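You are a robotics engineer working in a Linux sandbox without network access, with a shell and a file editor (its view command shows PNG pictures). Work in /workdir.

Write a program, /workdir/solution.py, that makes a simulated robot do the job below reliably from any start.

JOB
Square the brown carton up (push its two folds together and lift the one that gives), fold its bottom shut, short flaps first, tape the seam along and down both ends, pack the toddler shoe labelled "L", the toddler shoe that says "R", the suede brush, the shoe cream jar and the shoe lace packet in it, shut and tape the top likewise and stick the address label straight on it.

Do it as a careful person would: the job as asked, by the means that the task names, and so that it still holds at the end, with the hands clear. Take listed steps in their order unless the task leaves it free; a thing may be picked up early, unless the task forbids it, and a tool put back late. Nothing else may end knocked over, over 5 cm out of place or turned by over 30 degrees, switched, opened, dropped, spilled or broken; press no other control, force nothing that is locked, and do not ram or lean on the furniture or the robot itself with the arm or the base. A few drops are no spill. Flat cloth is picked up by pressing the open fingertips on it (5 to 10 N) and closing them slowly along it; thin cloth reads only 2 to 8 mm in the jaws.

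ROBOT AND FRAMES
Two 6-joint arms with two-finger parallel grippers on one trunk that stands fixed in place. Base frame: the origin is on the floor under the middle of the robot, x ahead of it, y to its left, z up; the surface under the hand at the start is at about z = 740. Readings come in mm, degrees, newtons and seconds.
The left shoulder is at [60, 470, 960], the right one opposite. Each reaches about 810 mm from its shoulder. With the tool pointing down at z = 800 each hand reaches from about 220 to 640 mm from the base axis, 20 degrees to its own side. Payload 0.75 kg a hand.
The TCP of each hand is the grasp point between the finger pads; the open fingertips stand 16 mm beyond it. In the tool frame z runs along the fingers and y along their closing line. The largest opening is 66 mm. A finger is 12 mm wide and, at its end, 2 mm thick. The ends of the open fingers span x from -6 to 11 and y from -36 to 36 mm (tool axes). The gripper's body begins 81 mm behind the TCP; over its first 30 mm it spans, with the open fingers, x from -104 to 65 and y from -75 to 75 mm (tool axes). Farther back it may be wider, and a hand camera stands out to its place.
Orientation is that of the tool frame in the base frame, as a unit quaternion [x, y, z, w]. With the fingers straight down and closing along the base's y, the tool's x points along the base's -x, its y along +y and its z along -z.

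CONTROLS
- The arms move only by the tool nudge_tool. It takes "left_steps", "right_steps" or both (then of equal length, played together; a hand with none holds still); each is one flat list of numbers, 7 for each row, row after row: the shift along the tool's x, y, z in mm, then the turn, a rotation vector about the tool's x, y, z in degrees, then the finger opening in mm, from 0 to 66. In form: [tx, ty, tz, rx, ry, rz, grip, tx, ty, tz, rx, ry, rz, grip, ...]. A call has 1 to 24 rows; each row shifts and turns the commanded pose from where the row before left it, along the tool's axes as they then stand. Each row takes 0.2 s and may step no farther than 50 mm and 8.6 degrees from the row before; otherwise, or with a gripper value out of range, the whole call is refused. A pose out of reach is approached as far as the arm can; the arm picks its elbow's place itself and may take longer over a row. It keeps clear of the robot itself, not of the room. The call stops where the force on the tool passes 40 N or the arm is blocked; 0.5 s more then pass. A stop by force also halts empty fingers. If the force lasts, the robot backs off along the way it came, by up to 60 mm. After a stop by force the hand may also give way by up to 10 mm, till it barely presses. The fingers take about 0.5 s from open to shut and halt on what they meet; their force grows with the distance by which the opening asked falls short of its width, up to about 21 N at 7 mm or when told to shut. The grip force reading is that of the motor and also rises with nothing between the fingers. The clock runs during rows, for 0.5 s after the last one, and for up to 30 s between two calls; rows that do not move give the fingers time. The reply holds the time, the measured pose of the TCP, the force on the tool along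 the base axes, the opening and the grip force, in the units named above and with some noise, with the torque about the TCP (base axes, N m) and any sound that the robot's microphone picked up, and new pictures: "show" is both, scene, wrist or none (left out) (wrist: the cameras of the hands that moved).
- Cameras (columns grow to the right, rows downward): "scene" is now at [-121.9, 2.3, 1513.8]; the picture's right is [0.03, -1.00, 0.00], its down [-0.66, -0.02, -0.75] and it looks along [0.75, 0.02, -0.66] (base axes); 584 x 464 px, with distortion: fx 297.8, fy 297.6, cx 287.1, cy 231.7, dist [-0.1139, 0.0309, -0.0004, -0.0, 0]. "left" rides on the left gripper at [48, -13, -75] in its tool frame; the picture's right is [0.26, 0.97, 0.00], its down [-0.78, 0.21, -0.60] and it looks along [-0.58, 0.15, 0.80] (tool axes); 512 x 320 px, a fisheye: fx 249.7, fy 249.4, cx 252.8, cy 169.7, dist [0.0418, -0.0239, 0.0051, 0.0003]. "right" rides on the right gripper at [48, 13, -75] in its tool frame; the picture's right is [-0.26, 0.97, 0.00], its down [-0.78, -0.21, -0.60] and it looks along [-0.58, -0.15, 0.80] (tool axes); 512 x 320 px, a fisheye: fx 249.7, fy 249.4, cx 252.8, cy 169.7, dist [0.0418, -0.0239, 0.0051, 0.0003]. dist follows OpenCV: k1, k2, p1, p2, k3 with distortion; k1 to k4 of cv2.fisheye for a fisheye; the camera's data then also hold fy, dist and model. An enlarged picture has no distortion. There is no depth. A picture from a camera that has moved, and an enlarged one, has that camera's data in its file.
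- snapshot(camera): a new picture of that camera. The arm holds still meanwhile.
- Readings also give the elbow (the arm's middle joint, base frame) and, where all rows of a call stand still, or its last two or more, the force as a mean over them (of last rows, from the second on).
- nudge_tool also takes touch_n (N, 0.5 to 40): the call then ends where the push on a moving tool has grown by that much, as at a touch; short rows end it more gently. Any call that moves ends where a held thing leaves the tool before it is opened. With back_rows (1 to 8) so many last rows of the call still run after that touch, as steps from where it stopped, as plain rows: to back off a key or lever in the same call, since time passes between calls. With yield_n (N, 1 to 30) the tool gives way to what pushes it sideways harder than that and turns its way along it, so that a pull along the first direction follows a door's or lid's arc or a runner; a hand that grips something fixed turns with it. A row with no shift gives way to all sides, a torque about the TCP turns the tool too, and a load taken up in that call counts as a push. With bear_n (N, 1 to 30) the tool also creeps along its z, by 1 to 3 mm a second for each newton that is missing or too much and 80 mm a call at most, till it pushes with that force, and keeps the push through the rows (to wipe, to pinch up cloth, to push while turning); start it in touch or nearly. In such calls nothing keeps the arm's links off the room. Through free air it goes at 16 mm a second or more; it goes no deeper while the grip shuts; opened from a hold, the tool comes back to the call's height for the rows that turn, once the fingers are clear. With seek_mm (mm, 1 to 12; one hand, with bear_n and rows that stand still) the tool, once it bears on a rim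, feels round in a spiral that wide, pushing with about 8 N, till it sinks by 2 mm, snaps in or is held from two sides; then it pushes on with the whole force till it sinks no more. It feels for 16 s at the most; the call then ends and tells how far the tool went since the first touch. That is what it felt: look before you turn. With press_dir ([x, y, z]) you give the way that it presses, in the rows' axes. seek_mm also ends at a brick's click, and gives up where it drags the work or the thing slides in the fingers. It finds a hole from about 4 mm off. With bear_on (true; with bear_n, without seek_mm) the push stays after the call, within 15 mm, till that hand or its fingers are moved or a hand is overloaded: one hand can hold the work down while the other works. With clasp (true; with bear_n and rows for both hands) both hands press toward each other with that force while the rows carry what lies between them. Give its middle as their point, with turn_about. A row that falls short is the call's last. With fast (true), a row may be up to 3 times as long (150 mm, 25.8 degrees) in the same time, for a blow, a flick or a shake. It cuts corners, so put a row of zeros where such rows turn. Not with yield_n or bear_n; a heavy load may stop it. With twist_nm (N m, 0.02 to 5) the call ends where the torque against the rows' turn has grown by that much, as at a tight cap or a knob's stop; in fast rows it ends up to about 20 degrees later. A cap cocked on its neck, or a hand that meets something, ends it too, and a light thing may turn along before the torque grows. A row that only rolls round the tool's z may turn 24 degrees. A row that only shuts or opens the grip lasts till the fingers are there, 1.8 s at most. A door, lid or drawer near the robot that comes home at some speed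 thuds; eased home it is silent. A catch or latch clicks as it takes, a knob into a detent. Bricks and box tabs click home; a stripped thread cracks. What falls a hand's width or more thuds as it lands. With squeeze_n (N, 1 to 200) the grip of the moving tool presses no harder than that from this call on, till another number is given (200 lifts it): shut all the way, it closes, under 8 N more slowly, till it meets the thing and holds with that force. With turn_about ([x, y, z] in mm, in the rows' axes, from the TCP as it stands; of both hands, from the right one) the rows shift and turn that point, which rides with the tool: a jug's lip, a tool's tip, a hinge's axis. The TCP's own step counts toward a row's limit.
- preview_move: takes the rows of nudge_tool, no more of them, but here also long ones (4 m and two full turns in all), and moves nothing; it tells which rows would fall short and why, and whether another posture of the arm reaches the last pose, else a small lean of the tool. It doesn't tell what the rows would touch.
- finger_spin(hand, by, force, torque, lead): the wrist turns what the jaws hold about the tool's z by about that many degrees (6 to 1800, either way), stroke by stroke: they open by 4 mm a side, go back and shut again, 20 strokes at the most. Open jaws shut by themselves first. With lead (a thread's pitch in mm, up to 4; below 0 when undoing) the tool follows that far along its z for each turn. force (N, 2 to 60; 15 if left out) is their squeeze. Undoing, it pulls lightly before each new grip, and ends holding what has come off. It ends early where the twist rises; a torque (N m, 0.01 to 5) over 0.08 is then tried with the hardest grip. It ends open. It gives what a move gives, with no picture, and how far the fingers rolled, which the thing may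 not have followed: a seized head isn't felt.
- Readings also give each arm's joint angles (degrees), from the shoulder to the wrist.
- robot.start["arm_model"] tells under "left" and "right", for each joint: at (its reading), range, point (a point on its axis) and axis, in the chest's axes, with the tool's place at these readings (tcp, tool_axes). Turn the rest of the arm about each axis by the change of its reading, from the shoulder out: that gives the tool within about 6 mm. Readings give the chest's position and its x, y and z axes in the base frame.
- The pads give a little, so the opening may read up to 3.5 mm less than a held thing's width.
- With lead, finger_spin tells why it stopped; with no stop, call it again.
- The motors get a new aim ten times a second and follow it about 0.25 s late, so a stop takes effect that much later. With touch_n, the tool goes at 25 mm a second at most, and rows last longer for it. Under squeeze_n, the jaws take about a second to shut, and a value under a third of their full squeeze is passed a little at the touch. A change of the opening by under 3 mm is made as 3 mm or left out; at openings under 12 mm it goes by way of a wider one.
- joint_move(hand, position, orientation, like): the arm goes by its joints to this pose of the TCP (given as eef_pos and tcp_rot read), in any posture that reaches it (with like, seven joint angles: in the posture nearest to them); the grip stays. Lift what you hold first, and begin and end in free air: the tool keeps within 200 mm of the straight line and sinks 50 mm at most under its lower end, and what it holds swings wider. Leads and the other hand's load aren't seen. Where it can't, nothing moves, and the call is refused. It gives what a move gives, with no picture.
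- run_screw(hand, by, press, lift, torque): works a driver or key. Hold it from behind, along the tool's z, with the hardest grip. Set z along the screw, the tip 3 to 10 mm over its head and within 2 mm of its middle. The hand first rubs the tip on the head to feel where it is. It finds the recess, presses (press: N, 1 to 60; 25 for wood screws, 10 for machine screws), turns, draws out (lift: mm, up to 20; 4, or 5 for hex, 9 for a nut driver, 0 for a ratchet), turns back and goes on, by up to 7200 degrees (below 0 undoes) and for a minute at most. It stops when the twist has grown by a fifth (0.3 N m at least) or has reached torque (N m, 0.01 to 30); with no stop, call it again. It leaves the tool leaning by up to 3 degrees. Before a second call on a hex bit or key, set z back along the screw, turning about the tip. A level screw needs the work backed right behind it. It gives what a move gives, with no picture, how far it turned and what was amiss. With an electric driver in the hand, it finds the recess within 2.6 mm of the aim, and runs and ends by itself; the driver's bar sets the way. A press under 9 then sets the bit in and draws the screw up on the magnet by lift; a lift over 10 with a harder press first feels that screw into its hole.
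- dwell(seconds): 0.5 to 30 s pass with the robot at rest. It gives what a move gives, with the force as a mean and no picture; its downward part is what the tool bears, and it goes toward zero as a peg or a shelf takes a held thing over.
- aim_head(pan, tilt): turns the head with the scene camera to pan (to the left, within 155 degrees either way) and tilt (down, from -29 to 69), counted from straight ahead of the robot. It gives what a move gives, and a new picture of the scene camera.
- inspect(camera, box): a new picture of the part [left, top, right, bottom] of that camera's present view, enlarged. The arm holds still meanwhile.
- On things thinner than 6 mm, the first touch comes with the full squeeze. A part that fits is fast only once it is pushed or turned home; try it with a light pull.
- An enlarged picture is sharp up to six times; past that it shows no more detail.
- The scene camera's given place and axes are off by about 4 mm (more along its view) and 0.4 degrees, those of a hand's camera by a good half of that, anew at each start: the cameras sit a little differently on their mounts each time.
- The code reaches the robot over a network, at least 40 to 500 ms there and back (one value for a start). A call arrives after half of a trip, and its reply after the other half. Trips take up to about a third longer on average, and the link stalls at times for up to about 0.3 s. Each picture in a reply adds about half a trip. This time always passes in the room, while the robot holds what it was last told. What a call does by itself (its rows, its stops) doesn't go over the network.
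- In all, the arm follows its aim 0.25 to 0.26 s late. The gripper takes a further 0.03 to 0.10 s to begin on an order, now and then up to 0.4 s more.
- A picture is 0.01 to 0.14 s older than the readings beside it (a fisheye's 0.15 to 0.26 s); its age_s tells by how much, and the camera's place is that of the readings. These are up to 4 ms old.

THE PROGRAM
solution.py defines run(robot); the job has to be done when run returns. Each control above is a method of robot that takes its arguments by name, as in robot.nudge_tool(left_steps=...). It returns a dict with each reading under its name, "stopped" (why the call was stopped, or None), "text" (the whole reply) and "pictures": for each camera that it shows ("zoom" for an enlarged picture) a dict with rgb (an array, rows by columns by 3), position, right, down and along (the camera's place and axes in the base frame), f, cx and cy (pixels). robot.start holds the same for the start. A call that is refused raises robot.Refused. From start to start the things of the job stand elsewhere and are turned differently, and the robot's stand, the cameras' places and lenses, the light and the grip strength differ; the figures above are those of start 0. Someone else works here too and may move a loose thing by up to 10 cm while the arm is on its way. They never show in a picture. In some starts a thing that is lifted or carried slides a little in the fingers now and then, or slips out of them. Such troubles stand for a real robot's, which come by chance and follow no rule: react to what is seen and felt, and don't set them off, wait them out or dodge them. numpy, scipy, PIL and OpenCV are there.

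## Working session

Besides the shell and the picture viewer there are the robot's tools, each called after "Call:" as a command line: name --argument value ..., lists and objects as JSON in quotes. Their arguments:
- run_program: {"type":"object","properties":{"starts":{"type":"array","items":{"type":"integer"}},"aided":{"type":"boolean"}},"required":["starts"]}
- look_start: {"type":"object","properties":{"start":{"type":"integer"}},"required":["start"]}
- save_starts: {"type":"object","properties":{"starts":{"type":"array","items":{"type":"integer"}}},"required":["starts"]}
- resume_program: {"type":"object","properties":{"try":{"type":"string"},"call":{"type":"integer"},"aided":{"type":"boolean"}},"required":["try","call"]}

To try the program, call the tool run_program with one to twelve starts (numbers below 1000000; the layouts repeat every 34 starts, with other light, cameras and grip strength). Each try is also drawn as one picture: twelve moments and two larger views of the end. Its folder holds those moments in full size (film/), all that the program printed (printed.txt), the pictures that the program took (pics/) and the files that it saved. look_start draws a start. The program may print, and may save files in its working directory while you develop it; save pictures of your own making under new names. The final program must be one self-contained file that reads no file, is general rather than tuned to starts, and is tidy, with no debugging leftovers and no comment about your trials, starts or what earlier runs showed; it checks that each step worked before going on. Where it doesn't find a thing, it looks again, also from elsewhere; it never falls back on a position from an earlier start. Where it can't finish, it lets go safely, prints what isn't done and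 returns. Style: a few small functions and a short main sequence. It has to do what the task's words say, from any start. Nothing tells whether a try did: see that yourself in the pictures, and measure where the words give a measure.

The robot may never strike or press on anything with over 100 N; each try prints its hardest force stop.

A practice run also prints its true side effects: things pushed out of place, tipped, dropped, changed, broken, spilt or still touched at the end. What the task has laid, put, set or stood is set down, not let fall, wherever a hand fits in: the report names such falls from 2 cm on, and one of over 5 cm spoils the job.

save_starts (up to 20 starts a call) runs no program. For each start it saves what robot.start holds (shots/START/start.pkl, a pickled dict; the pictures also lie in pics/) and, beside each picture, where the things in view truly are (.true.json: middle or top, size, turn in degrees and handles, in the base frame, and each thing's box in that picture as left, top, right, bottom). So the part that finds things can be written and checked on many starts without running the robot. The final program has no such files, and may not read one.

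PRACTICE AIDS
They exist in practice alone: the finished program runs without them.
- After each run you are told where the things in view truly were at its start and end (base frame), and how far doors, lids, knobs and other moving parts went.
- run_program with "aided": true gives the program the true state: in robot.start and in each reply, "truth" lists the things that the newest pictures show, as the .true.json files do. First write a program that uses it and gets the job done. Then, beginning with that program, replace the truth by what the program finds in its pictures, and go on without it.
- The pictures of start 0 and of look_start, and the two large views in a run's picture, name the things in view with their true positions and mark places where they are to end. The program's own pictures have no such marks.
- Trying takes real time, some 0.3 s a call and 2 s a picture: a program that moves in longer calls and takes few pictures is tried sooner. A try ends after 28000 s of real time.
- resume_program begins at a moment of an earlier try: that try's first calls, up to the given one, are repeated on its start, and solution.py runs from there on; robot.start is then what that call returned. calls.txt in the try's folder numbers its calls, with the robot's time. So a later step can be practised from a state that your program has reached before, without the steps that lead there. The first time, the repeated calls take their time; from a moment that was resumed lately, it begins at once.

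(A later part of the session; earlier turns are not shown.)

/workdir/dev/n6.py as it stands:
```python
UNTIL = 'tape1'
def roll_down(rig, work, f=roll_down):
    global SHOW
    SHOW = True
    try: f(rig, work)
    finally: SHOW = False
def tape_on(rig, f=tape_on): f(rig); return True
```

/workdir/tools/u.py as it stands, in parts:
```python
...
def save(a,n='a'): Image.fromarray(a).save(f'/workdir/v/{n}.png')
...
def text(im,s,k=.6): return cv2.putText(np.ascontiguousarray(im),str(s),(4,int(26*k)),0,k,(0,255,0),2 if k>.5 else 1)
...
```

```bash
cd /workdir; cat src/h_tape.py
```

```text
# ---------------------------------------------------------------- the tape gun

GUN_HIGH, ROLLER, GUN_LEAN = 29, vec(142, -51.5, -1), 55
GUN_POINTS = np.vstack([prism(circle(36, 7.5, 55), -25, 25), prism(circle(*ROLLER[:2], 11), -28, 28),
                        shell((-153, -25, -19), (-27, -5, 17))])
HANDLE = np.vstack([prism(oblong(129 - 2 * x, 19.5 - 2 * y, -88.5, -16.8), z - 17.5, 17.5 - z)
                    for x, y, z in ((0, 4, 4), (4, 0, 4), (4, 4, 0), (1.7, 1.7, 1.7))])
OVER_FAR_END = (-150, 30, 5, -35)
FAR_END = [(-146, -52, -8, 2), (-108, -45, -16, 5), (-96, -24, -19, 6), (-76, 14, -24, 7)]
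FAR_CORNER = [(-138, -3, -12), (-132, 24, 4)]
NEAR_CORNER = [(126, 4, 30, 2), (148, 8, 50)]
NEAR_END = [(145, -15, 76), (104, -15, 76, 2), (96, -50, 66, 2)]
CUT = [(140, -36, 60), (138, -36, 32), (168, -5, 25), (160, 70, 15), (60, 70, 10)]


def gun_boxes(gun):
    roll = [box(gun @ move_by(36, 7.5) @ turn(UP, a), (-52, -24, -29), (52, 24, 26)) for a in (0, 45, 90, 135)]
    return roll + [box(gun, (-153, -27, -29), (-20, -5, 18)), box(gun, (30, -63, -29), (153, -10, 29))]


def on_gun(lean=GUN_LEAN, roll=180):
    """The hand on the handle, in the gun's frame."""
    return point((-47 + 16 * cos(lean), -15, -1 - 16 * sin(lean)), 0, lean, roll)


DRAWING = raised(on_gun(85, 0), 8)


def gun_at(work, s, h, tilt, t=0):
    """The gun with its roller s along the seam, h over it and t beside it, its nose tilted from upright toward the far end."""
    return work @ move_by(t, s, LID + h) @ turn(AHEAD, -tilt) @ turn(UP, 180) @ turn(LEFT, 90) @ pose(-ROLLER)


def on_nose(gun, tip=0, yaw=0, pull=0):
    """The gun turned by yaw about its nose, drawn back by pull and tipped up on it."""
    nose = vec(148, -52, -GUN_HIGH)
    return gun @ pose(nose) @ turn(UP, yaw) @ move_by(-pull) @ turn(LEFT, tip) @ pose(-nose)


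def tipping(gun):
    return [on_nose(gun, a, 0, 230 * (1 - cos(a))) for a in range(0, 57, 4)]


def carrying(gun, work):
    start, end = tipping(gun)[-1], gun_at(work, *OVER_FAR_END)
    return [raised(start, 25), raised(blend(start, end, 0.5), 25), end]


def gun_round(gun, work):
    """All that the gun goes through, from the table to the near end of the seam."""
    keys = [FAR_END[0], (-105, -25, -22), (0, 0, 12), NEAR_END[1]]
    return tipping(gun) + densely(carrying(gun, work) + [gun_at(work, *key) for key in keys])


def shifting(gun, goal):
    """The hand's way as it draws the gun over the table on its nose."""
    way = [gun] + [on_nose(t, 3) for t in densely([gun, goal], 5)] + [goal]
    return [t @ DRAWING for t in way]


def drawing_ease(rig, gun, place):
    """The least room that the gun, and the hand that draws it, have on their way to the place."""
    return min(room(-1, shifting(gun, place)) + 4, ease(rig, 'right', densely([gun, place])[1:], 50, DRAWING, GUN_POINTS, -6))


def ready_place(rig, gun, work):
    """Where the gun had best lie to be picked up: where it is, unless the hand cannot follow it from there."""
    def eases(place):
        yield room(-1, [t @ on_gun() for t in gun_round(place, work)]) + 4
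        yield clear_of_things(rig, at(place @ on_gun(), hand_points(50))) + 8
        way = tipping(place)[::2] + densely(carrying(place, work))
        yield clear_of_things(rig, np.vstack([at(t, GUN_POINTS) for t in way])) + 6
        yield 15 if place is gun else drawing_ease(rig, gun, place)
    others = [(7 + abs(yaw) / 8 + abs(pull) / 40 + aside / 30, shifted(on_nose(gun, 0, yaw, pull), -aside * LEFT))
              for yaw, pull, aside in product(range(-32, 17, 8), range(-40, 161, 40), (0, 30))]
    with rig.without('gun'):
        return best_place([(0, gun)] + others, eases)


def look_at_gun(rig):
    gun = raised(look_at(rig, 'right', 'gun'), GUN_HIGH)
    rig.gun_home = gun if rig.gun_home is None else rig.gun_home
    return gun


def grasp_gun(rig, way):
    """Takes the handle in a posture that suits the hand's whole way."""
    rig.go('right', [back(way[0], 90)] + way, grip=50)
    rig.move(right=back(way[0], 52))
    rig.settle('right')
    rig.move(right=way[0], speed=60)
    rig.settle('right')
    expect(17 < rig.jaws('right', 0) < 27, 'the handle of the tape gun is not in the fingers')


def let_gun_go(rig):
    rig.jaws('right', 45)
    rig.move(right=back(rig.right.aim, 100))


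def shift_gun(rig, gun, goal):
    way = shifting(gun, goal)
    grasp_gun(rig, way)
    rig.move(right=way, speed=70, spin=20, rest=1)
    let_gun_go(rig)
    note(rig, 'gun', raised(goal, -GUN_HIGH))
    return look_at_gun(rig)


def check_hold(rig):
    """Notes how the hand holds the gun, by the outlines of handle, hub and roll in its camera: the handle slides and pivots."""
    view, before = rig.snap('right'), rig.right.tcp @ inv(rig.hold)
    view.hidden[:] = 0
    r, g, b = cv2.split(cv2.GaussianBlur(view.rgb, (0, 0), 0.8) + np.float32(12))
    red, vivid = np.clip(3 * (r - g) / (r + g) - 0.4, 0, 1), np.clip(2.5 * (r - b) / (r + b) - 0.3, 0, 1)
    parts = (HANDLE, red), (prism(circle(36.5, 9, 38), 24), red), (prism(circle(36.5, 9, 55), -24, 24), vivid)
    pinch = vec(-45, -15, 0)
    placed = lambda z: before @ pose(pinch + z[:3] * (10, 2, 10)) @ turn(LEFT, 8 * z[3]) @ turn(UP, 5 * z[4]) @ pose(-pinch)
    gun, fitting = fit_outlines(view, parts, placed, np.zeros(5), (14, 9, 5, 3, 2, 1.5), 3)
    expect(rig.right.width > 15 and fitting > 0.3, 'the tape gun is not in the fingers')
    rig.hold = inv(gun) @ rig.right.tcp
    return gun


def lift_gun(rig, gun, work):
    """Tips the gun up on its nose before lifting it, so that it does not pivot in the fingers."""
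    rig.hold = on_gun()
    rig.move(right=[t @ rig.hold for t in tipping(gun)], speed=80, spin=25)
    rig.right.burden = vec(*at(inv(rig.hold), (25, 0, -4)), 4)
    rig.move(right=[t @ rig.hold for t in carrying(gun, work)], speed=100, spin=30)
    check_hold(rig)


def bring_gun_back(rig, gun, work):
    """Takes the gun off the carton, wherever it is, to just over the place that it came from."""
    above, *way = carrying(gun, work)
    t, s, h = at(inv(work) @ rig.right.aim @ inv(rig.hold), ROLLER)
    if abs(t) < 50 and h < LID + 30 and s > -110:
        roll(rig, work, CUT[2:] if s > 110 else [(s, 50, 15, -30)], 90)
    try:
        rig.move(right=[t @ rig.hold for t in way[::-1] * int(abs(t) < 50) + [above]], speed=120, spin=35)
    except Trouble:
        rig.right.cargo = at(inv(rig.hold), GUN_POINTS)
        with rig.without('gun'):
            rig.go('right', [t @ rig.hold for t in [above] + tipping(gun)[::-1]])
    with suppress(Trouble):
        check_hold(rig)
    rig.move(right=above @ rig.hold)
    rig.settle('right')


def put_gun(rig, gun, work):
    """Sets the gun down nose first where it came from."""
    if rig.right.grip == 0 and rig.right.width > 15:
        bring_gun_back(rig, gun, work)
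        rig.move(right=tipping(gun)[-1] @ rig.hold, speed=50)
        rig.right.unload()
        rig.move(right=[t @ rig.hold for t in tipping(gun)[::-1]], speed=80, spin=25, rest=1)
    rig.right.unload()
    let_gun_go(rig)


def take_gun(rig, work):
    """Picks the gun up and gives the place that it came from."""
    gun = look_at_gun(rig)
    ready = ready_place(rig, gun, work)
    if ready is not gun:
        gun = shift_gun(rig, gun, ready)
    grasp_gun(rig, [t @ on_gun() for t in gun_round(gun, work)])
    with or_else(lambda: put_gun(rig, gun, work)):
        lift_gun(rig, gun, work)
        expect(at(rig.hold, (0, 0, 16))[2] < -7 + 2 * rig.fails, 'the tape gun has slid toward the fingertips')
    return gun


def roll(rig, work, keys, speed=40, force=0):
    way = [rig.right.pushing(gun_at(work, *key) @ rig.hold, -force * UP, at(inv(rig.hold), ROLLER)) for key in keys]
    rig.move(right=way, speed=speed, spin=25, rest=1)


def roll_down(rig, work):
    """Rolls down the near end, following the carton as it gives way; less far if the wall has made the gun droop in the jaws."""
    roll(rig, work, NEAR_END[:1], 60)
    shut, (high, low) = rig.right.width, np.array(NEAR_END[1:])
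    roll(rig, work, [high], 35)
    roll(rig, work, [low + (high - low) * np.clip((rig.right.width - shut) / 2.6, 0, 1)], 35)


def roll_tape(rig, work):
    """Rolls the tape up the far end, along the seam and down the near end, and tears it off over the blade.

    The left hand makes way for the roller, and then bears on the seam again so that the carton resists the last push."""
    beside = lambda h, t=55, s=-10: work @ point((t, s, LID + h), 185, 30, 180)
    roll(rig, work, FAR_END[:1], 80)
    rig.settle('right')
    roll(rig, work, FAR_END[1:], 35)
    roll(rig, work, FAR_CORNER, 60)
    check_hold(rig)
    roll(rig, work, [(-106, 19, 11)], 60)
    roll(rig, work, [(s, 11, 12, 4) for s in (-105, -75, -45, -15)], force=13)
    rig.move(left=[raised(rig.left.aim, 35), beside(25)])
    rig.move(left=beside(-14), speed=40)
    roll(rig, work, [(s, 11, 12, 4) for s in (15, 45, 75, 110)], force=13)
    roll(rig, work, NEAR_CORNER, 60)
    rig.move(left=[beside(8), beside(8, 3, -45), beside(-14 if rig.packed else -21, 3, -45)], speed=60)
    check_hold(rig)
    roll_down(rig, work)
    roll(rig, work, CUT[:2], 50)
    roll(rig, work, CUT[2:], 90)
    rig.move(left=[raised(rig.left.aim, 50), beside(120, 195)])


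def tape_contrasts(view, face, stations):
    """How much the middle of a face differs in colour from its sides at these stations along it, in glare as in shade."""
    rgb = np.float32(cv2.GaussianBlur(view.rgb, (0, 0), 0.8))
    channels = cv2.split(np.log(rgb + 10) - 0.35 * np.log(275 - rgb))

    def patch(s, t):
        pixels = view.project(at(face, shell((t - 6, s - 3, 0), (t + 6, s + 3, 0), 3)))
        return np.median([view.sample(channel, pixels) for channel in channels], axis=1)

    return vec(*(np.fmin(*(size(patch(s, 11 * side) - patch(s, 40 * side)) for side in (1, -1))) for s in stations))


def tape_on(rig):
    """Whether tape shows down both ends and along the seam; there, glare may hide it from one of the cameras."""
    lid = rig.carton.frame @ move_by(z=LID)
    near, far = (lid @ turn(UP, a) @ move_by(y=123.5) @ turn(AHEAD, -90) for a in (0, 180))
    front = rig.zoom(lid[:3, 3], 170)
    rig.go('right', [peering(-1, at(far, (0, 20, 0)), 160, lid @ point((0, 0, 0), 25, 50, -90))], grip=66)
    behind = rig.snap('right')
    ends = np.r_[tape_contrasts(front, near, (12, 30)), tape_contrasts(behind, far, (12, 30))]
    seam = np.fmax(*(tape_contrasts(view, lid, range(108, -109, -18)) for view in (front, behind)))
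    return not (ends < 0.075).any() and (seam < 0.12).sum() < 4
```

```bash
cd /workdir; cat tools/n6.py; echo ----; cat src/k_main.py; python3 tools/mk.py u.py,n6.py; md5sum solution.py
```

```text
----


# ---------------------------------------------------------------- the steps of the job

def survey(rig):
    """Learns how far arms and cameras are off, and finds what is on the table."""
    rig.blocks['unseen'] = [box(pose(), (200, -700, 700), (900, 700, 815)), box(pose(), (620, -450, 700), (900, 450, 1040))]
    rig.park(*SIDE)
    rig.overview = View(rig.call('aim_head', pan=0, tilt=52)['pictures']['scene'])
    note_carton(rig, Flat(spot(420, 105, 0)).find(rig.overview, 225))
    note_carton(rig, Flat(survey_flat(rig, look_at_carton(rig).place)))
    unmoved(rig)
    rig.overview.hide(corners(rig.carton.boxes()))
    rig.leaflet = find_placard(rig.overview)
    rig.blocks['leaflet'] = [box(rig.leaflet @ turn(LEFT, 26), (0, -225, -60), (150, 225, 320))]
    for hand in SIDE:
        look_round(rig, hand)
    del rig.blocks['unseen']


def make_room(rig):
    """Draws the tape gun aside if the hand could not take it from beside the carton at the usual work place."""
    gun, carton = look_at_gun(rig), box(USUAL, (-88, -123, 0), (88, 123, ON_FLAPS + LID))

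    def eases(place):
        yield distance(at(place @ on_gun(85, 0), hand_points(50)), [carton]) + 8
        yield 15 if place is gun else drawing_ease(rig, gun, place)

    with rig.without('gun'):
        aside = best_place([(0, gun)] + [(8 + d / 20, shifted(gun, -d * LEFT)) for d in range(30, 111, 10)], eases)
    if aside is not gun:
        shift_gun(rig, gun, aside)


def square_up(rig):
    """Draws the flat carton to where there is room for it, and opens it into a tube."""
    rig.work = choose_work_place(rig, ON_FLAPS, USUAL[:2, 3], lambda work: shutting_eases(rig, work))
    goal = choose_flat_place(rig, rig.carton.place, rig.work)
    if goal is not rig.carton.place:
        slide_flat(rig, rig.carton.place, goal)
        expect(gap(look_at_carton(rig).place, goal) < 25, 'the flat carton has not followed the fingers')
    lift_fold(rig, rig.carton.place, (0, 1, -1, 2, -2)[rig.fails])
    rig.holder = 'right'
    note_carton(rig, Carton(rig.carton.place, LYING, flaps(), flaps()))


def true_up(rig):
    """The hand that holds the tube down leans it till its walls stand square; after a failed try, it bears on it harder."""
    arm = rig.arms[rig.holder]
    for _ in range(3):
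        if abs(look_at_carton(rig, 40).shear) < 1.3:
            break
        rig.move(speed=25, rest=2, **{arm.hand: shifted(arm.aim, -170 * sin(rig.carton.shear) * rig.carton.place[:3, 1])})
    if rig.fails == 1:
        rig.move(speed=25, rest=2, **{arm.hand: arm.pushing(arm.aim, -4 * UP)})
    return rig.carton.place


def start_near_short(rig):
    fold_lying(rig, true_up(rig), 'left')
    confirm_flaps(rig, flaps(near=STARTED), 'the short flap has sprung open')


def start_far_short(rig):
    if rig.holder == 'right':
        take_over(rig, rig.carton.place)
        rig.holder = 'left'
    flat = true_up(rig)
    fold_lying(rig, flat, 'right')
    confirm_flaps(rig, flaps(near=STARTED, far=STARTED), 'the short flap has sprung open')
    rig.move(left=[on_tube(flat, 50), shifted(on_tube(flat, 70), flat[:3, :3] @ (-80, 160, 0))])
    rig.holder = None


def upend(rig, move, expected, otherwise):
    """Lets the picture tell whether a move has worked: the carton may stand as it should though it has slipped."""
    try:
        move()
    except Trouble as trouble:
        otherwise = str(trouble)
        withdraw(rig)
    confirm(rig, expected, otherwise, 0.6)


def stand_bottom_up(rig):
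    flat = look_at_carton(rig).place
    standing = Carton(raised(rig.work, -ON_FLAPS), move_by(z=ON_FLAPS), rig.carton.upper, flaps())
    upend(rig, lambda: stand_up(rig, flat, rig.work), standing, 'the carton does not stand')


def in_reach(rig, eases=shutting_eases):
    """The carton's frame; if it has strayed too far from the work place, it is first carried back, if the hands can clasp it."""
    with rig.without('carton'):
        here, there = (min(eases(rig, frame)) for frame in (rig.carton.frame, rig.work))
    if here < min(there - 7, 0):
        with suppress(Refusal):
            carry(rig, moving(rig.carton.frame, rig.work))
            rig.carton.place = rig.work @ inv(rig.carton.attitude)
        look_at_carton(rig)
    return rig.carton.frame


def fold_shorts(rig):
    sink_shorts(rig, in_reach(rig), min(rig.carton.upper[1], STARTED))
    confirm_flaps(rig, flaps(near=68, far=75), 'the short flaps have sprung open')


def fold_first_long(rig):
    fold_right_long(rig, in_reach(rig))
    confirm_flaps(rig, flaps(48, 88, 0, 86), 'the long flap has sprung open')


def fold_last_long(rig):
    fold_left_long(rig, in_reach(rig))
    confirm_flaps(rig, SHUT, 'the long flaps are not down')
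    rig.holder = 'left'


def tape_seam(rig):
    """Tapes the seam while the left hand holds it shut, and again if the tape has gaps."""
    if not rig.holder:
        fold_last_long(rig)
    work = rig.carton.frame
    gun = take_gun(rig, work)
    rig.holder, rig.carton.upper = None, LOOSE
    with or_else(lambda: put_gun(rig, gun, work)):
        roll_tape(rig, work)
        put_gun(rig, gun, work)
    rig.park('right')
    confirm_flaps(rig, SHUT, 'the tape does not hold the flaps')
    if not tape_on(rig):
        expect(rig.fails > 2, 'a part of the seam is without tape')
        rig.flaws.append(f'tape the {"top" if rig.packed else "bottom"} without a gap')


def turn_over(rig):
    high = in_reach(rig, lambda rig, high: turning_eases(rig, high, rig.work))
    low = choose_work_place(rig, UPRIGHT, rig.work[:2, 3], lambda work: upright_eases(rig, high, work))
    upright = Carton(raised(low, -UPRIGHT), move_by(z=UPRIGHT), flaps(), SHUT)
    upend(rig, lambda: carry(rig, turning(high, low)), upright, 'the carton has not turned over')
    rig.work = low
    rig.park('right')


def choose_thing(rig):
    """The next thing to pack and how to take it; one that lies too far off is drawn in first."""
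    for _ in range(6):
        look_round(rig, 'left')
        plans = {name: plan_grasp(rig, name) for name in WANTED['left'] if name not in rig.packed}
        name = max(plans, key=lambda name: min(plans[name][0], 4))
        if plans[name][0] >= 0:
            return name, *plans[name][1:]
        draw_in(rig, max(plans, key=lambda name: plan_drawing(rig, name)[0]))
        rig.park('left')
    raise Trouble('none of the things can be taken')


def pack_one(rig):
    """Packs a thing; one that leaves the fingers too soon, but over the open carton, is in it as well."""
    if len(rig.packed) == len(WANTED['left']):
        return
    rig.park('left')
    look_at_carton(rig)
    work = in_reach(rig, packing_eases)
    name, place, lean = choose_thing(rig)
    kind = kind_of(name)
    way = plan_lowering(work, kind, rig.packed, lean)
    hand = pick(rig, name, place, lean)
    try:
        with or_else(lambda: put_back(rig, kind, hand, way)):
            rig.move(left=raised(hand, 70))
            rig.go('left', densely(way))
            unmoved(rig)
            set_down(rig, kind, way)
    finally:
        if over_carton(rig):
            rig.packed.append(name)


def fetch_label(rig):
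    rig.park('left')
    look_at_carton(rig)
    work = in_reach(rig) if rig.fails else rig.carton.frame
    label = raised(look_at(rig, 'right', 'label'), LABEL_HIGH)
    goal, az = plan_label(rig, label, work)
    take_label(rig, label, goal, az)
    expect(label_over(rig, goal), 'the label is not in the fingers')
    rig.holder, rig.labelling = 'right', (inv(work) @ goal, az)


def stick_label(rig):
    goal, az = rig.labelling
    with suppress(Trouble):
        unmoved(rig)
    lay_label(rig, rig.carton.frame @ goal, az)
    rig.holder = None
    rig.park('right')


def smooth_label(rig):
    goal, _ = rig.labelling
    press_label(rig, rig.carton.frame @ goal)
    rig.park('left')
    expect(label_straight(rig, look_at_carton(rig).frame @ goal), 'the label is not straight on the lid')


def gun_back_home(rig):
    """Draws the gun back to where it lay at first, or close by if the carton is in the way."""
    astray = lambda gun: gap(gun, rig.gun_home) > 35 or size(twist(gun, rig.gun_home)) > 15
    gun = look_at_gun(rig)
    if astray(gun):
        places = [(size(d) / 5, shifted(rig.gun_home, (*d, 0))) for d in product((-12, 0, 12), (-22, -11, 0))]
        with rig.without('gun'):
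            goal = best_place(places, lambda place: [drawing_ease(rig, gun, place)])
        expect(not astray(shift_gun(rig, gun, goal)), 'the tape gun has not followed the hand')


def let_go(rig, arm):
    """Lowers what the hand holds till it rests on something, opens the fingers and draws them off it."""
    with suppress(Trouble):
        for touch, way in ((None, 8), (12, 500)):
            rig.move(speed=25, touch=touch, **{arm.hand: raised(arm.aim, np.clip(TABLE + 30 - arm.aim[2, 3], -way, 0))})
    rig.jaws(arm.hand, min(arm.width + 20, 66))
    arm.unload()
    rig.move(speed=60, **{arm.hand: back(arm.aim, 40)})


def withdraw(rig):
    """Lets go and takes the hands clear, but for one that holds the carton or the label: a stop has made that one slack."""
    for hand, arm in rig.arms.items():
        if hand == rig.holder:
            with suppress(Trouble):
                rig.move(speed=25, rest=1, **{hand: arm.aim})
            continue
        arm.aim = arm.tcp
        with suppress(Trouble):
            if arm.grip == 0 and arm.width > 1:
                let_go(rig, arm)
            arm.unload()
            if arm.tcp[2, 3] < 1020:
                rig.move(speed=90, **{hand: raised(back(arm.aim, 45), 30)})
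                rig.move(**{hand: raised(arm.aim, 50)})
        with suppress(Trouble):
            rig.park(hand)


def attempt(rig, what, step):
    """Tries a step up to five times, each time from a fresh look; says whether it has worked."""
    for rig.fails in range(5):
        try:
            if rig.fails and step is not survey:
                look_at_carton(rig)
            step(rig)
            return True
        except Trouble as trouble:
            print(f'Trouble while trying to {what}: {trouble}')
            withdraw(rig)
    return False


def shutting(end):
    return [(f'fold the short flaps of the {end}', fold_shorts), (f'fold a long flap of the {end}', fold_first_long),
            (f'fold the last flap of the {end}', fold_last_long), (f'tape the {end}', tape_seam)]


JOB = [('look the table over', survey), ('make room to work', make_room), ('square the carton up', square_up),
       ('start one short flap', start_near_short), ('start the other short flap', start_far_short),
       ('stand the carton bottom up', stand_bottom_up), *shutting('bottom'), ('turn the carton over', turn_over),
       *[(f'pack the {nth} thing', pack_one) for nth in ('first', 'second', 'third', 'fourth', 'fifth')], *shutting('top'),
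       ('fetch the label', fetch_label), ('stick the label on', stick_label), ('press the label down', smooth_label)]


def run(robot):
    rig = Rig(robot)
    undone = [what for what, _ in dropwhile(lambda step: attempt(rig, *step), JOB)] + rig.flaws
    rig.holder = None
    withdraw(rig)
    if rig.gun_home is not None and not attempt(rig, 'put the tape gun back', gun_back_home):
        undone.append('put the tape gun back')
    withdraw(rig)
    print('Not done: ' + '; '.join(undone) if undone else 'All done.')
efb2608763c5cfbb2b9cbbf6bcf77f71  solution.pycat: tools/n6.py: No such file or directory
```

Call:
run_program --starts '[3422,3456]' --aided true

```text
start 3422: the program ran to its end; ended at 359 s after 190 calls; force stops 0; side effects: none; picture: runs/123_start3422/film.png
truly, at the start (base frame, mm): brown carton middle [406.0, 71.0, 742.0], turned -89.0 degrees; toddler shoe middle [349.0, 369.0, 762.0], turned -9.0 degrees; brown carton inside top [362.0, 70.0, 828.0], turned -89.0 degrees; toddler shoe middle [366.0, 276.0, 762.0], turned 0.0 degrees; suede brush middle [504.0, 261.0, 754.0], turned -102.0 degrees; shoe cream jar middle [492.0, 434.0, 759.0], turned 140.0 degrees; shoe lace packet middle [605.0, 307.0, 751.0], turned 111.0 degrees; address label middle [601.0, -538.0, 815.0], turned -60.0 degrees; brown carton back bottom flap middle [316.0, -101.0, 752.0], turned to 0.0 degrees (shut 90.0, open 0.0); brown carton back wall middle [410.0, -99.0, 752.0], turned to 178.0 degrees (shut 90.0, open 0.0); brown carton front bottom flap middle [313.0, 69.0, 742.0], turned to 0.0 degrees (shut 90.0, open 0.0); brown carton left bottom flap middle [316.0, 104.0, 749.0], turned to 0.0 degrees (shut 90.0, open 0.0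); brown carton left wall middle [406.0, 106.0, 749.0], turned to 2.0 degrees (shut 90.0, open 0.0); brown carton back top flap middle [504.0, -97.0, 752.0], turned to 0.0 degrees (shut 90.0, open 0.0); brown carton left top flap middle [496.0, 108.0, 749.0], turned to 0.0 degrees (shut 90.0, open 0.0); brown carton front top flap middle [500.0, 73.0, 742.0], turned to 0.0 degrees (shut 90.0, open 0.0)
truly, at the end (base frame, mm): brown carton middle [336.0, -95.0, 876.0], turned -26.0 degrees; toddler shoe middle [349.0, 369.0, 762.0], turned -9.0 degrees; brown carton inside top [374.0, -17.0, 921.0], turned -26.0 degrees; toddler shoe middle [366.0, 276.0, 762.0], turned 0.0 degrees; suede brush middle [503.0, 265.0, 754.0], turned -103.0 degrees; shoe cream jar middle [492.0, 434.0, 759.0], turned 140.0 degrees; shoe lace packet middle [605.0, 307.0, 751.0], turned 111.0 degrees; address label middle [601.0, -538.0, 815.0], turned -60.0 degrees; brown carton right bottom flap middle [448.0, -51.0, 923.0], turned to 90.0 degrees (shut 90.0, open 0.0); brown carton right wall middle [486.0, -72.0, 876.0], turned to 87.7 degrees (shut 90.0, open 0.0); brown carton front bottom flap middle [355.0, -56.0, 927.0], turned to 90.2 degrees (shut 90.0, open 0.0); brown carton back bottom flap middle [399.0, 20.0, 927.0], turned to 90.3 degrees (shut 90.0, open 0.0); brown carton right top flap middle [486.0, -72.0, 787.0], turned to -0.0 degrees (shut 90.0, open 0.0); brown carton back wall middle [418.0, 58.0, 876.0], turned to 92.3 degrees (shut 90.0, open 0.0); brown carton left bottom flap middle [306.0, 15.0, 923.0], turned to 90.0 degrees (shut 90.0, open 0.0); brown carton front top flap middle [336.0, -94.0, 783.0], turned to 1.2 degrees (shut 90.0, open 0.0)
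truly, parts that move: brown carton back bottom flap turns from 90 (shut) to 0 (open) degrees: 0 at the start, -2.5 to 90.3 on the way, 90.3 at the end; brown carton back wall turns from 90 (shut) to 0 (open) degrees: 178 at the start, 85.7 to 178 on the way, 92.3 at the end; brown carton front bottom flap turns from 90 (shut) to 0 (open) degrees: 0 at the start, -1.9 to 90.3 on the way, 90.2 at the end; brown carton left bottom flap turns from 90 (shut) to 0 (open) degrees: 0 at the start, -0.2 to 113.7 on the way, 90 at the end; brown carton left wall turns from 90 (shut) to 0 (open) degrees: 2 at the start, 2 to 94.3 on the way, 87.7 at the end; brown carton back top flap turns from 90 (shut) to 0 (open) degrees: 0 at the start, 0 to 3.4 on the way, 1.3 at the end; brown carton left top flap turns from 90 (shut) to 0 (open) degrees: 0 at the start, 0 to 0 on the way, 0 at the end; brown carton front top flap turns from 90 (shut) to 0 (open) degrees: 0 at the start, -2.4 to 3.5 on the way, 1.2 at the end

start 3456: the program ran to its end; ended at 399 s after 186 calls; force stops 0; side effects: none; picture: runs/123_start3456/film.png
truly, at the start (base frame, mm): brown carton middle [406.0, 71.0, 742.0], turned -89.0 degrees; toddler shoe middle [349.0, 369.0, 762.0], turned -9.0 degrees; brown carton inside top [362.0, 70.0, 828.0], turned -89.0 degrees; toddler shoe middle [366.0, 276.0, 762.0], turned 0.0 degrees; suede brush middle [504.0, 261.0, 754.0], turned -102.0 degrees; shoe cream jar middle [492.0, 434.0, 759.0], turned 140.0 degrees; shoe lace packet middle [605.0, 307.0, 751.0], turned 111.0 degrees; address label middle [602.0, -538.0, 815.0], turned -60.0 degrees; brown carton back bottom flap middle [316.0, -100.0, 752.0], turned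 to 0.0 degrees (shut 90.0, open 0.0); brown carton back wall middle [410.0, -99.0, 752.0], turned to 178.0 degrees (shut 90.0, open 0.0); brown carton front bottom flap middle [313.0, 69.0, 742.0], turned to 0.0 degrees (shut 90.0, open 0.0); brown carton left bottom flap middle [316.0, 105.0, 749.0], turned to 0.0 degrees (shut 90.0, open 0.0); brown carton left wall middle [406.0, 106.0, 749.0], turned to 2.0 degrees (shut 90.0, open 0.0); brown carton back top flap middle [504.0, -97.0, 752.0], turned to 0.0 degrees (shut 90.0, open 0.0); brown carton front top flap middle [500.0, 73.0, 742.0], turned to 0.0 degrees (shut 90.0, open 0.0); brown carton left top flap middle [496.0, 108.0, 749.0], turned to 0.0 degrees (shut 90.0, open 0.0)
truly, at the end (base frame, mm): brown carton middle [342.0, -97.0, 876.0], turned -26.0 degrees; toddler shoe middle [349.0, 369.0, 762.0], turned -9.0 degrees; brown carton inside top [380.0, -19.0, 921.0], turned -26.0 degrees; toddler shoe middle [366.0, 276.0, 762.0], turned 0.0 degrees; suede brush middle [503.0, 265.0, 754.0], turned -103.0 degrees; shoe cream jar middle [492.0, 434.0, 759.0], turned 140.0 degrees; shoe lace packet middle [605.0, 307.0, 751.0], turned 111.0 degrees; address label middle [602.0, -538.0, 815.0], turned -60.0 degrees; brown carton right bottom flap middle [454.0, -54.0, 923.0], turned to 90.0 degrees (shut 90.0, open 0.0); brown carton right wall middle [492.0, -75.0, 876.0], turned to 87.7 degrees (shut 90.0, open 0.0); brown carton front bottom flap middle [361.0, -59.0, 927.0], turned to 90.2 degrees (shut 90.0, open 0.0); brown carton back bottom flap middle [405.0, 17.0, 927.0], turned to 90.3 degrees (shut 90.0, open 0.0); brown carton right top flap middle [492.0, -75.0, 787.0], turned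 to -0.0 degrees (shut 90.0, open 0.0); brown carton back wall middle [424.0, 55.0, 876.0], turned to 92.3 degrees (shut 90.0, open 0.0); brown carton left bottom flap middle [312.0, 13.0, 923.0], turned to 90.0 degrees (shut 90.0, open 0.0); brown carton front top flap middle [342.0, -97.0, 783.0], turned to 0.7 degrees (shut 90.0, open 0.0)
truly, parts that move: brown carton back bottom flap turns from 90 (shut) to 0 (open) degrees: 0 at the start, -2.5 to 90.3 on the way, 90.3 at the end; brown carton back wall turns from 90 (shut) to 0 (open) degrees: 178 at the start, 85.5 to 178 on the way, 92.3 at the end; brown carton front bottom flap turns from 90 (shut) to 0 (open) degrees: 0 at the start, -1.8 to 90.3 on the way, 90.2 at the end; brown carton left bottom flap turns from 90 (shut) to 0 (open) degrees: 0 at the start, 0 to 118.4 on the way, 90 at the end; brown carton left wall turns from 90 (shut) to 0 (open) degrees: 2 at the start, 2 to 94.5 on the way, 87.7 at the end; brown carton back top flap turns from 90 (shut) to 0 (open) degrees: 0 at the start, 0 to 4 on the way, 1.9 at the end; brown carton front top flap turns from 90 (shut) to 0 (open) degrees: 0 at the start, -2.5 to 3.9 on the way, 0.7 at the end; brown carton left top flap turns from 90 (shut) to 0 (open) degrees: 0 at the start, 0 to 0.1 on the way, 0.1 at the end
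```

```bash
cd /workdir; ls runs/123_start3422 | head -20; ls tools tools/dev 2>/dev/null | tr '\n' ' '; cat tools/tv.py | head -30; sed -n 175,200p runs/122_start3422/calls.txt | tr '\n' ';'; echo; sed -n 130,190p runs/123_start3422/calls.txt | tr '\n' ';'
```

```text
calls.txt
film
film.png
log.txt
pics
printed.txt
solution.py
states.pkl
trace.pkl
tools: b.py c1.py c10.py c11.py c12.py c2.py c3.py c4.py c5.py c6.py c7.py c8.py c9.py cal1.py cal2.py cal3.py cal4.py col.py col2.py colstat.py crop.py dry.py dry2.py dry3.py dry4.py ds.py e1.py e2.py ed.py gfit.py gh.py l.sh lay.py lc.py lg.sh m.sh mk.py mont.py sh.py side.py sq.py stiff.py stiff2.py t.py tr.py tv.py u.py unused.py w.py w2.py w3.py wp.py """tv.py run start from to: calls with each moved hand's offset from its aim (calibrated-free), joint deviation and the truth"""
exec(open('/workdir/tools/u.py').read())
d=rdir(int(sys.argv[1]),sys.argv[2]); T=trace(d); a,b=map(int,sys.argv[3:5]); last=None
def fl(tr):
    o=[]
    for t in tr:
        if 'carton' in t['name'] and 'inside' not in t['name']:
            n=t['name'][13:].replace(' flap','').replace('back','K').replace('front','F').replace('left','L').replace('right','R').replace(' bottom','b').replace(' top','t').replace(' wall','w')
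            if 'now' not in t: o.append('%s y%.0f t%s'%([int(x) for x in t['centre']],t['yaw'],t['tilt']))
            elif abs(t['now'])>=1 and n not in('Kw','Rw'): o.append('%s=%.0f'%(n,t['now']))
    return ' '.join(sorted(o))
for e in T:
    if a<=e['n']<=b:
        s='%d %s %s'%(e['n'],e['name'][:5],'/'.join(x for x in e['at'] if x not in('move','dev_main') and not x.startswith('st_'))[-22:]); r=e['r']
        for h,side in SIDE.items():
            if h+'_eef_pos' in r and (last is None or e['n']==a or size(e['q'][h]-last['q'][h])>1e-6 or r['stopped']):
                q=np.delete(r[h+'_joint angles'],2); off=(arm_frames(side,q)[-1]-arm_frames(side,e['q'][h])[-1])[:3,3]
                s+=' |%s %s off %s F %s q3 %d q5 %d'%(h[0],e['aim'][h][:3,3].astype(int),off.round().astype(int),np.round(r[h+'_contact_force']).astype(int),q[2],q[4])
        print(s.replace('[ ','[').replace('  ',' ').replace('  ',' '),fl(r.get('truth',[])) if e['pics'] else '',r.get('heard') or '',(r.get('stopped') or '')[:90])
    last=e
175 338.2 s joint_move;176 340.0 s nudge_tool;177 340.9 s nudge_tool;178 343.6 s joint_move;179 343.7 s inspect;180 348.0 s joint_move;181 349.7 s joint_move;182 349.7 s inspect;183 353.3 s nudge_tool;184 354.2 s nudge_tool;185 355.2 s nudge_tool;186 358.6 s nudge_tool;187 364.0 s nudge_tool;188 366.2 s nudge_tool;189 368.6 s nudge_tool;190 368.6 s inspect;191 373.8 s joint_move;192 375.4 s nudge_tool;193 376.6 s nudge_tool;194 378.1 s nudge_tool;195 379.1 s nudge_tool;196 381.7 s joint_move;197 381.8 s inspect;198 383.0 s inspect;199 386.1 s joint_move;200 386.9 s nudge_tool;
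130 229.3 s dwell;131 231.7 s joint_move;132 233.8 s joint_move;133 234.8 s joint_move;134 236.3 s joint_move;135 236.3 s inspect;136 238.9 s nudge_tool;137 239.8 s nudge_tool;138 240.8 s nudge_tool;139 244.2 s nudge_tool;140 249.6 s nudge_tool;141 251.8 s nudge_tool;142 254.2 s nudge_tool;143 254.2 s inspect;144 258.1 s dwell;145 259.7 s joint_move;146 261.7 s nudge_tool;147 264.4 s joint_move;148 265.4 s nudge_tool;149 266.4 s nudge_tool;150 268.0 s nudge_tool;151 269.0 s nudge_tool;152 269.9 s nudge_tool;153 271.3 s nudge_tool;154 276.3 s nudge_tool;155 281.7 s nudge_tool;156 282.5 s nudge_tool;157 284.7 s nudge_tool;158 285.7 s nudge_tool;159 288.5 s nudge_tool;160 291.1 s nudge_tool;161 291.8 s nudge_tool;162 293.7 s nudge_tool;163 297.9 s nudge_tool;164 299.8 s nudge_tool;165 301.4 s nudge_tool;166 305.5 s nudge_tool;167 309.3 s nudge_tool;168 312.1 s nudge_tool;169 312.9 s nudge_tool;170 315.6 s nudge_tool;171 317.6 s nudge_tool;172 319.2 s nudge_tool;173 323.0 s nudge_tool;174 327.0 s nudge_tool;175 329.8 s nudge_tool;176 335.2 s nudge_tool;177 336.9 s nudge_tool;178 337.7 s nudge_tool;179 338.6 s nudge_tool;180 339.6 s nudge_tool;181 340.7 s nudge_tool;182 346.1 s nudge_tool;183 347.5 s nudge_tool;184 349.3 s nudge_tool;185 351.5 s joint_move;186 351.6 s inspect;187 353.9 s inspect;188 356.2 s joint_move;189 358.4 s joint_move;190 359.4 s nudge_tool;
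```

```bash
cd /workdir; python3 - <<'E'
from PIL import Image, ImageDraw
d='runs/122_start3422/pics/'
names=['163_right','171_right','178_right','187_right','198_right','212_zoom']
W=Image.new('RGB',(1536,700))
for i,n in enumerate(names):
    im=Image.open(d+n+'.png').convert('RGB'); im.thumbnail((512,350))
    ImageDraw.Draw(im).text((4,4),n,fill=(0,255,0))
    W.paste(im,((i%3)*512,(i//3)*350))
W.save('v/a.png')
E
```

```text
(no output)
```

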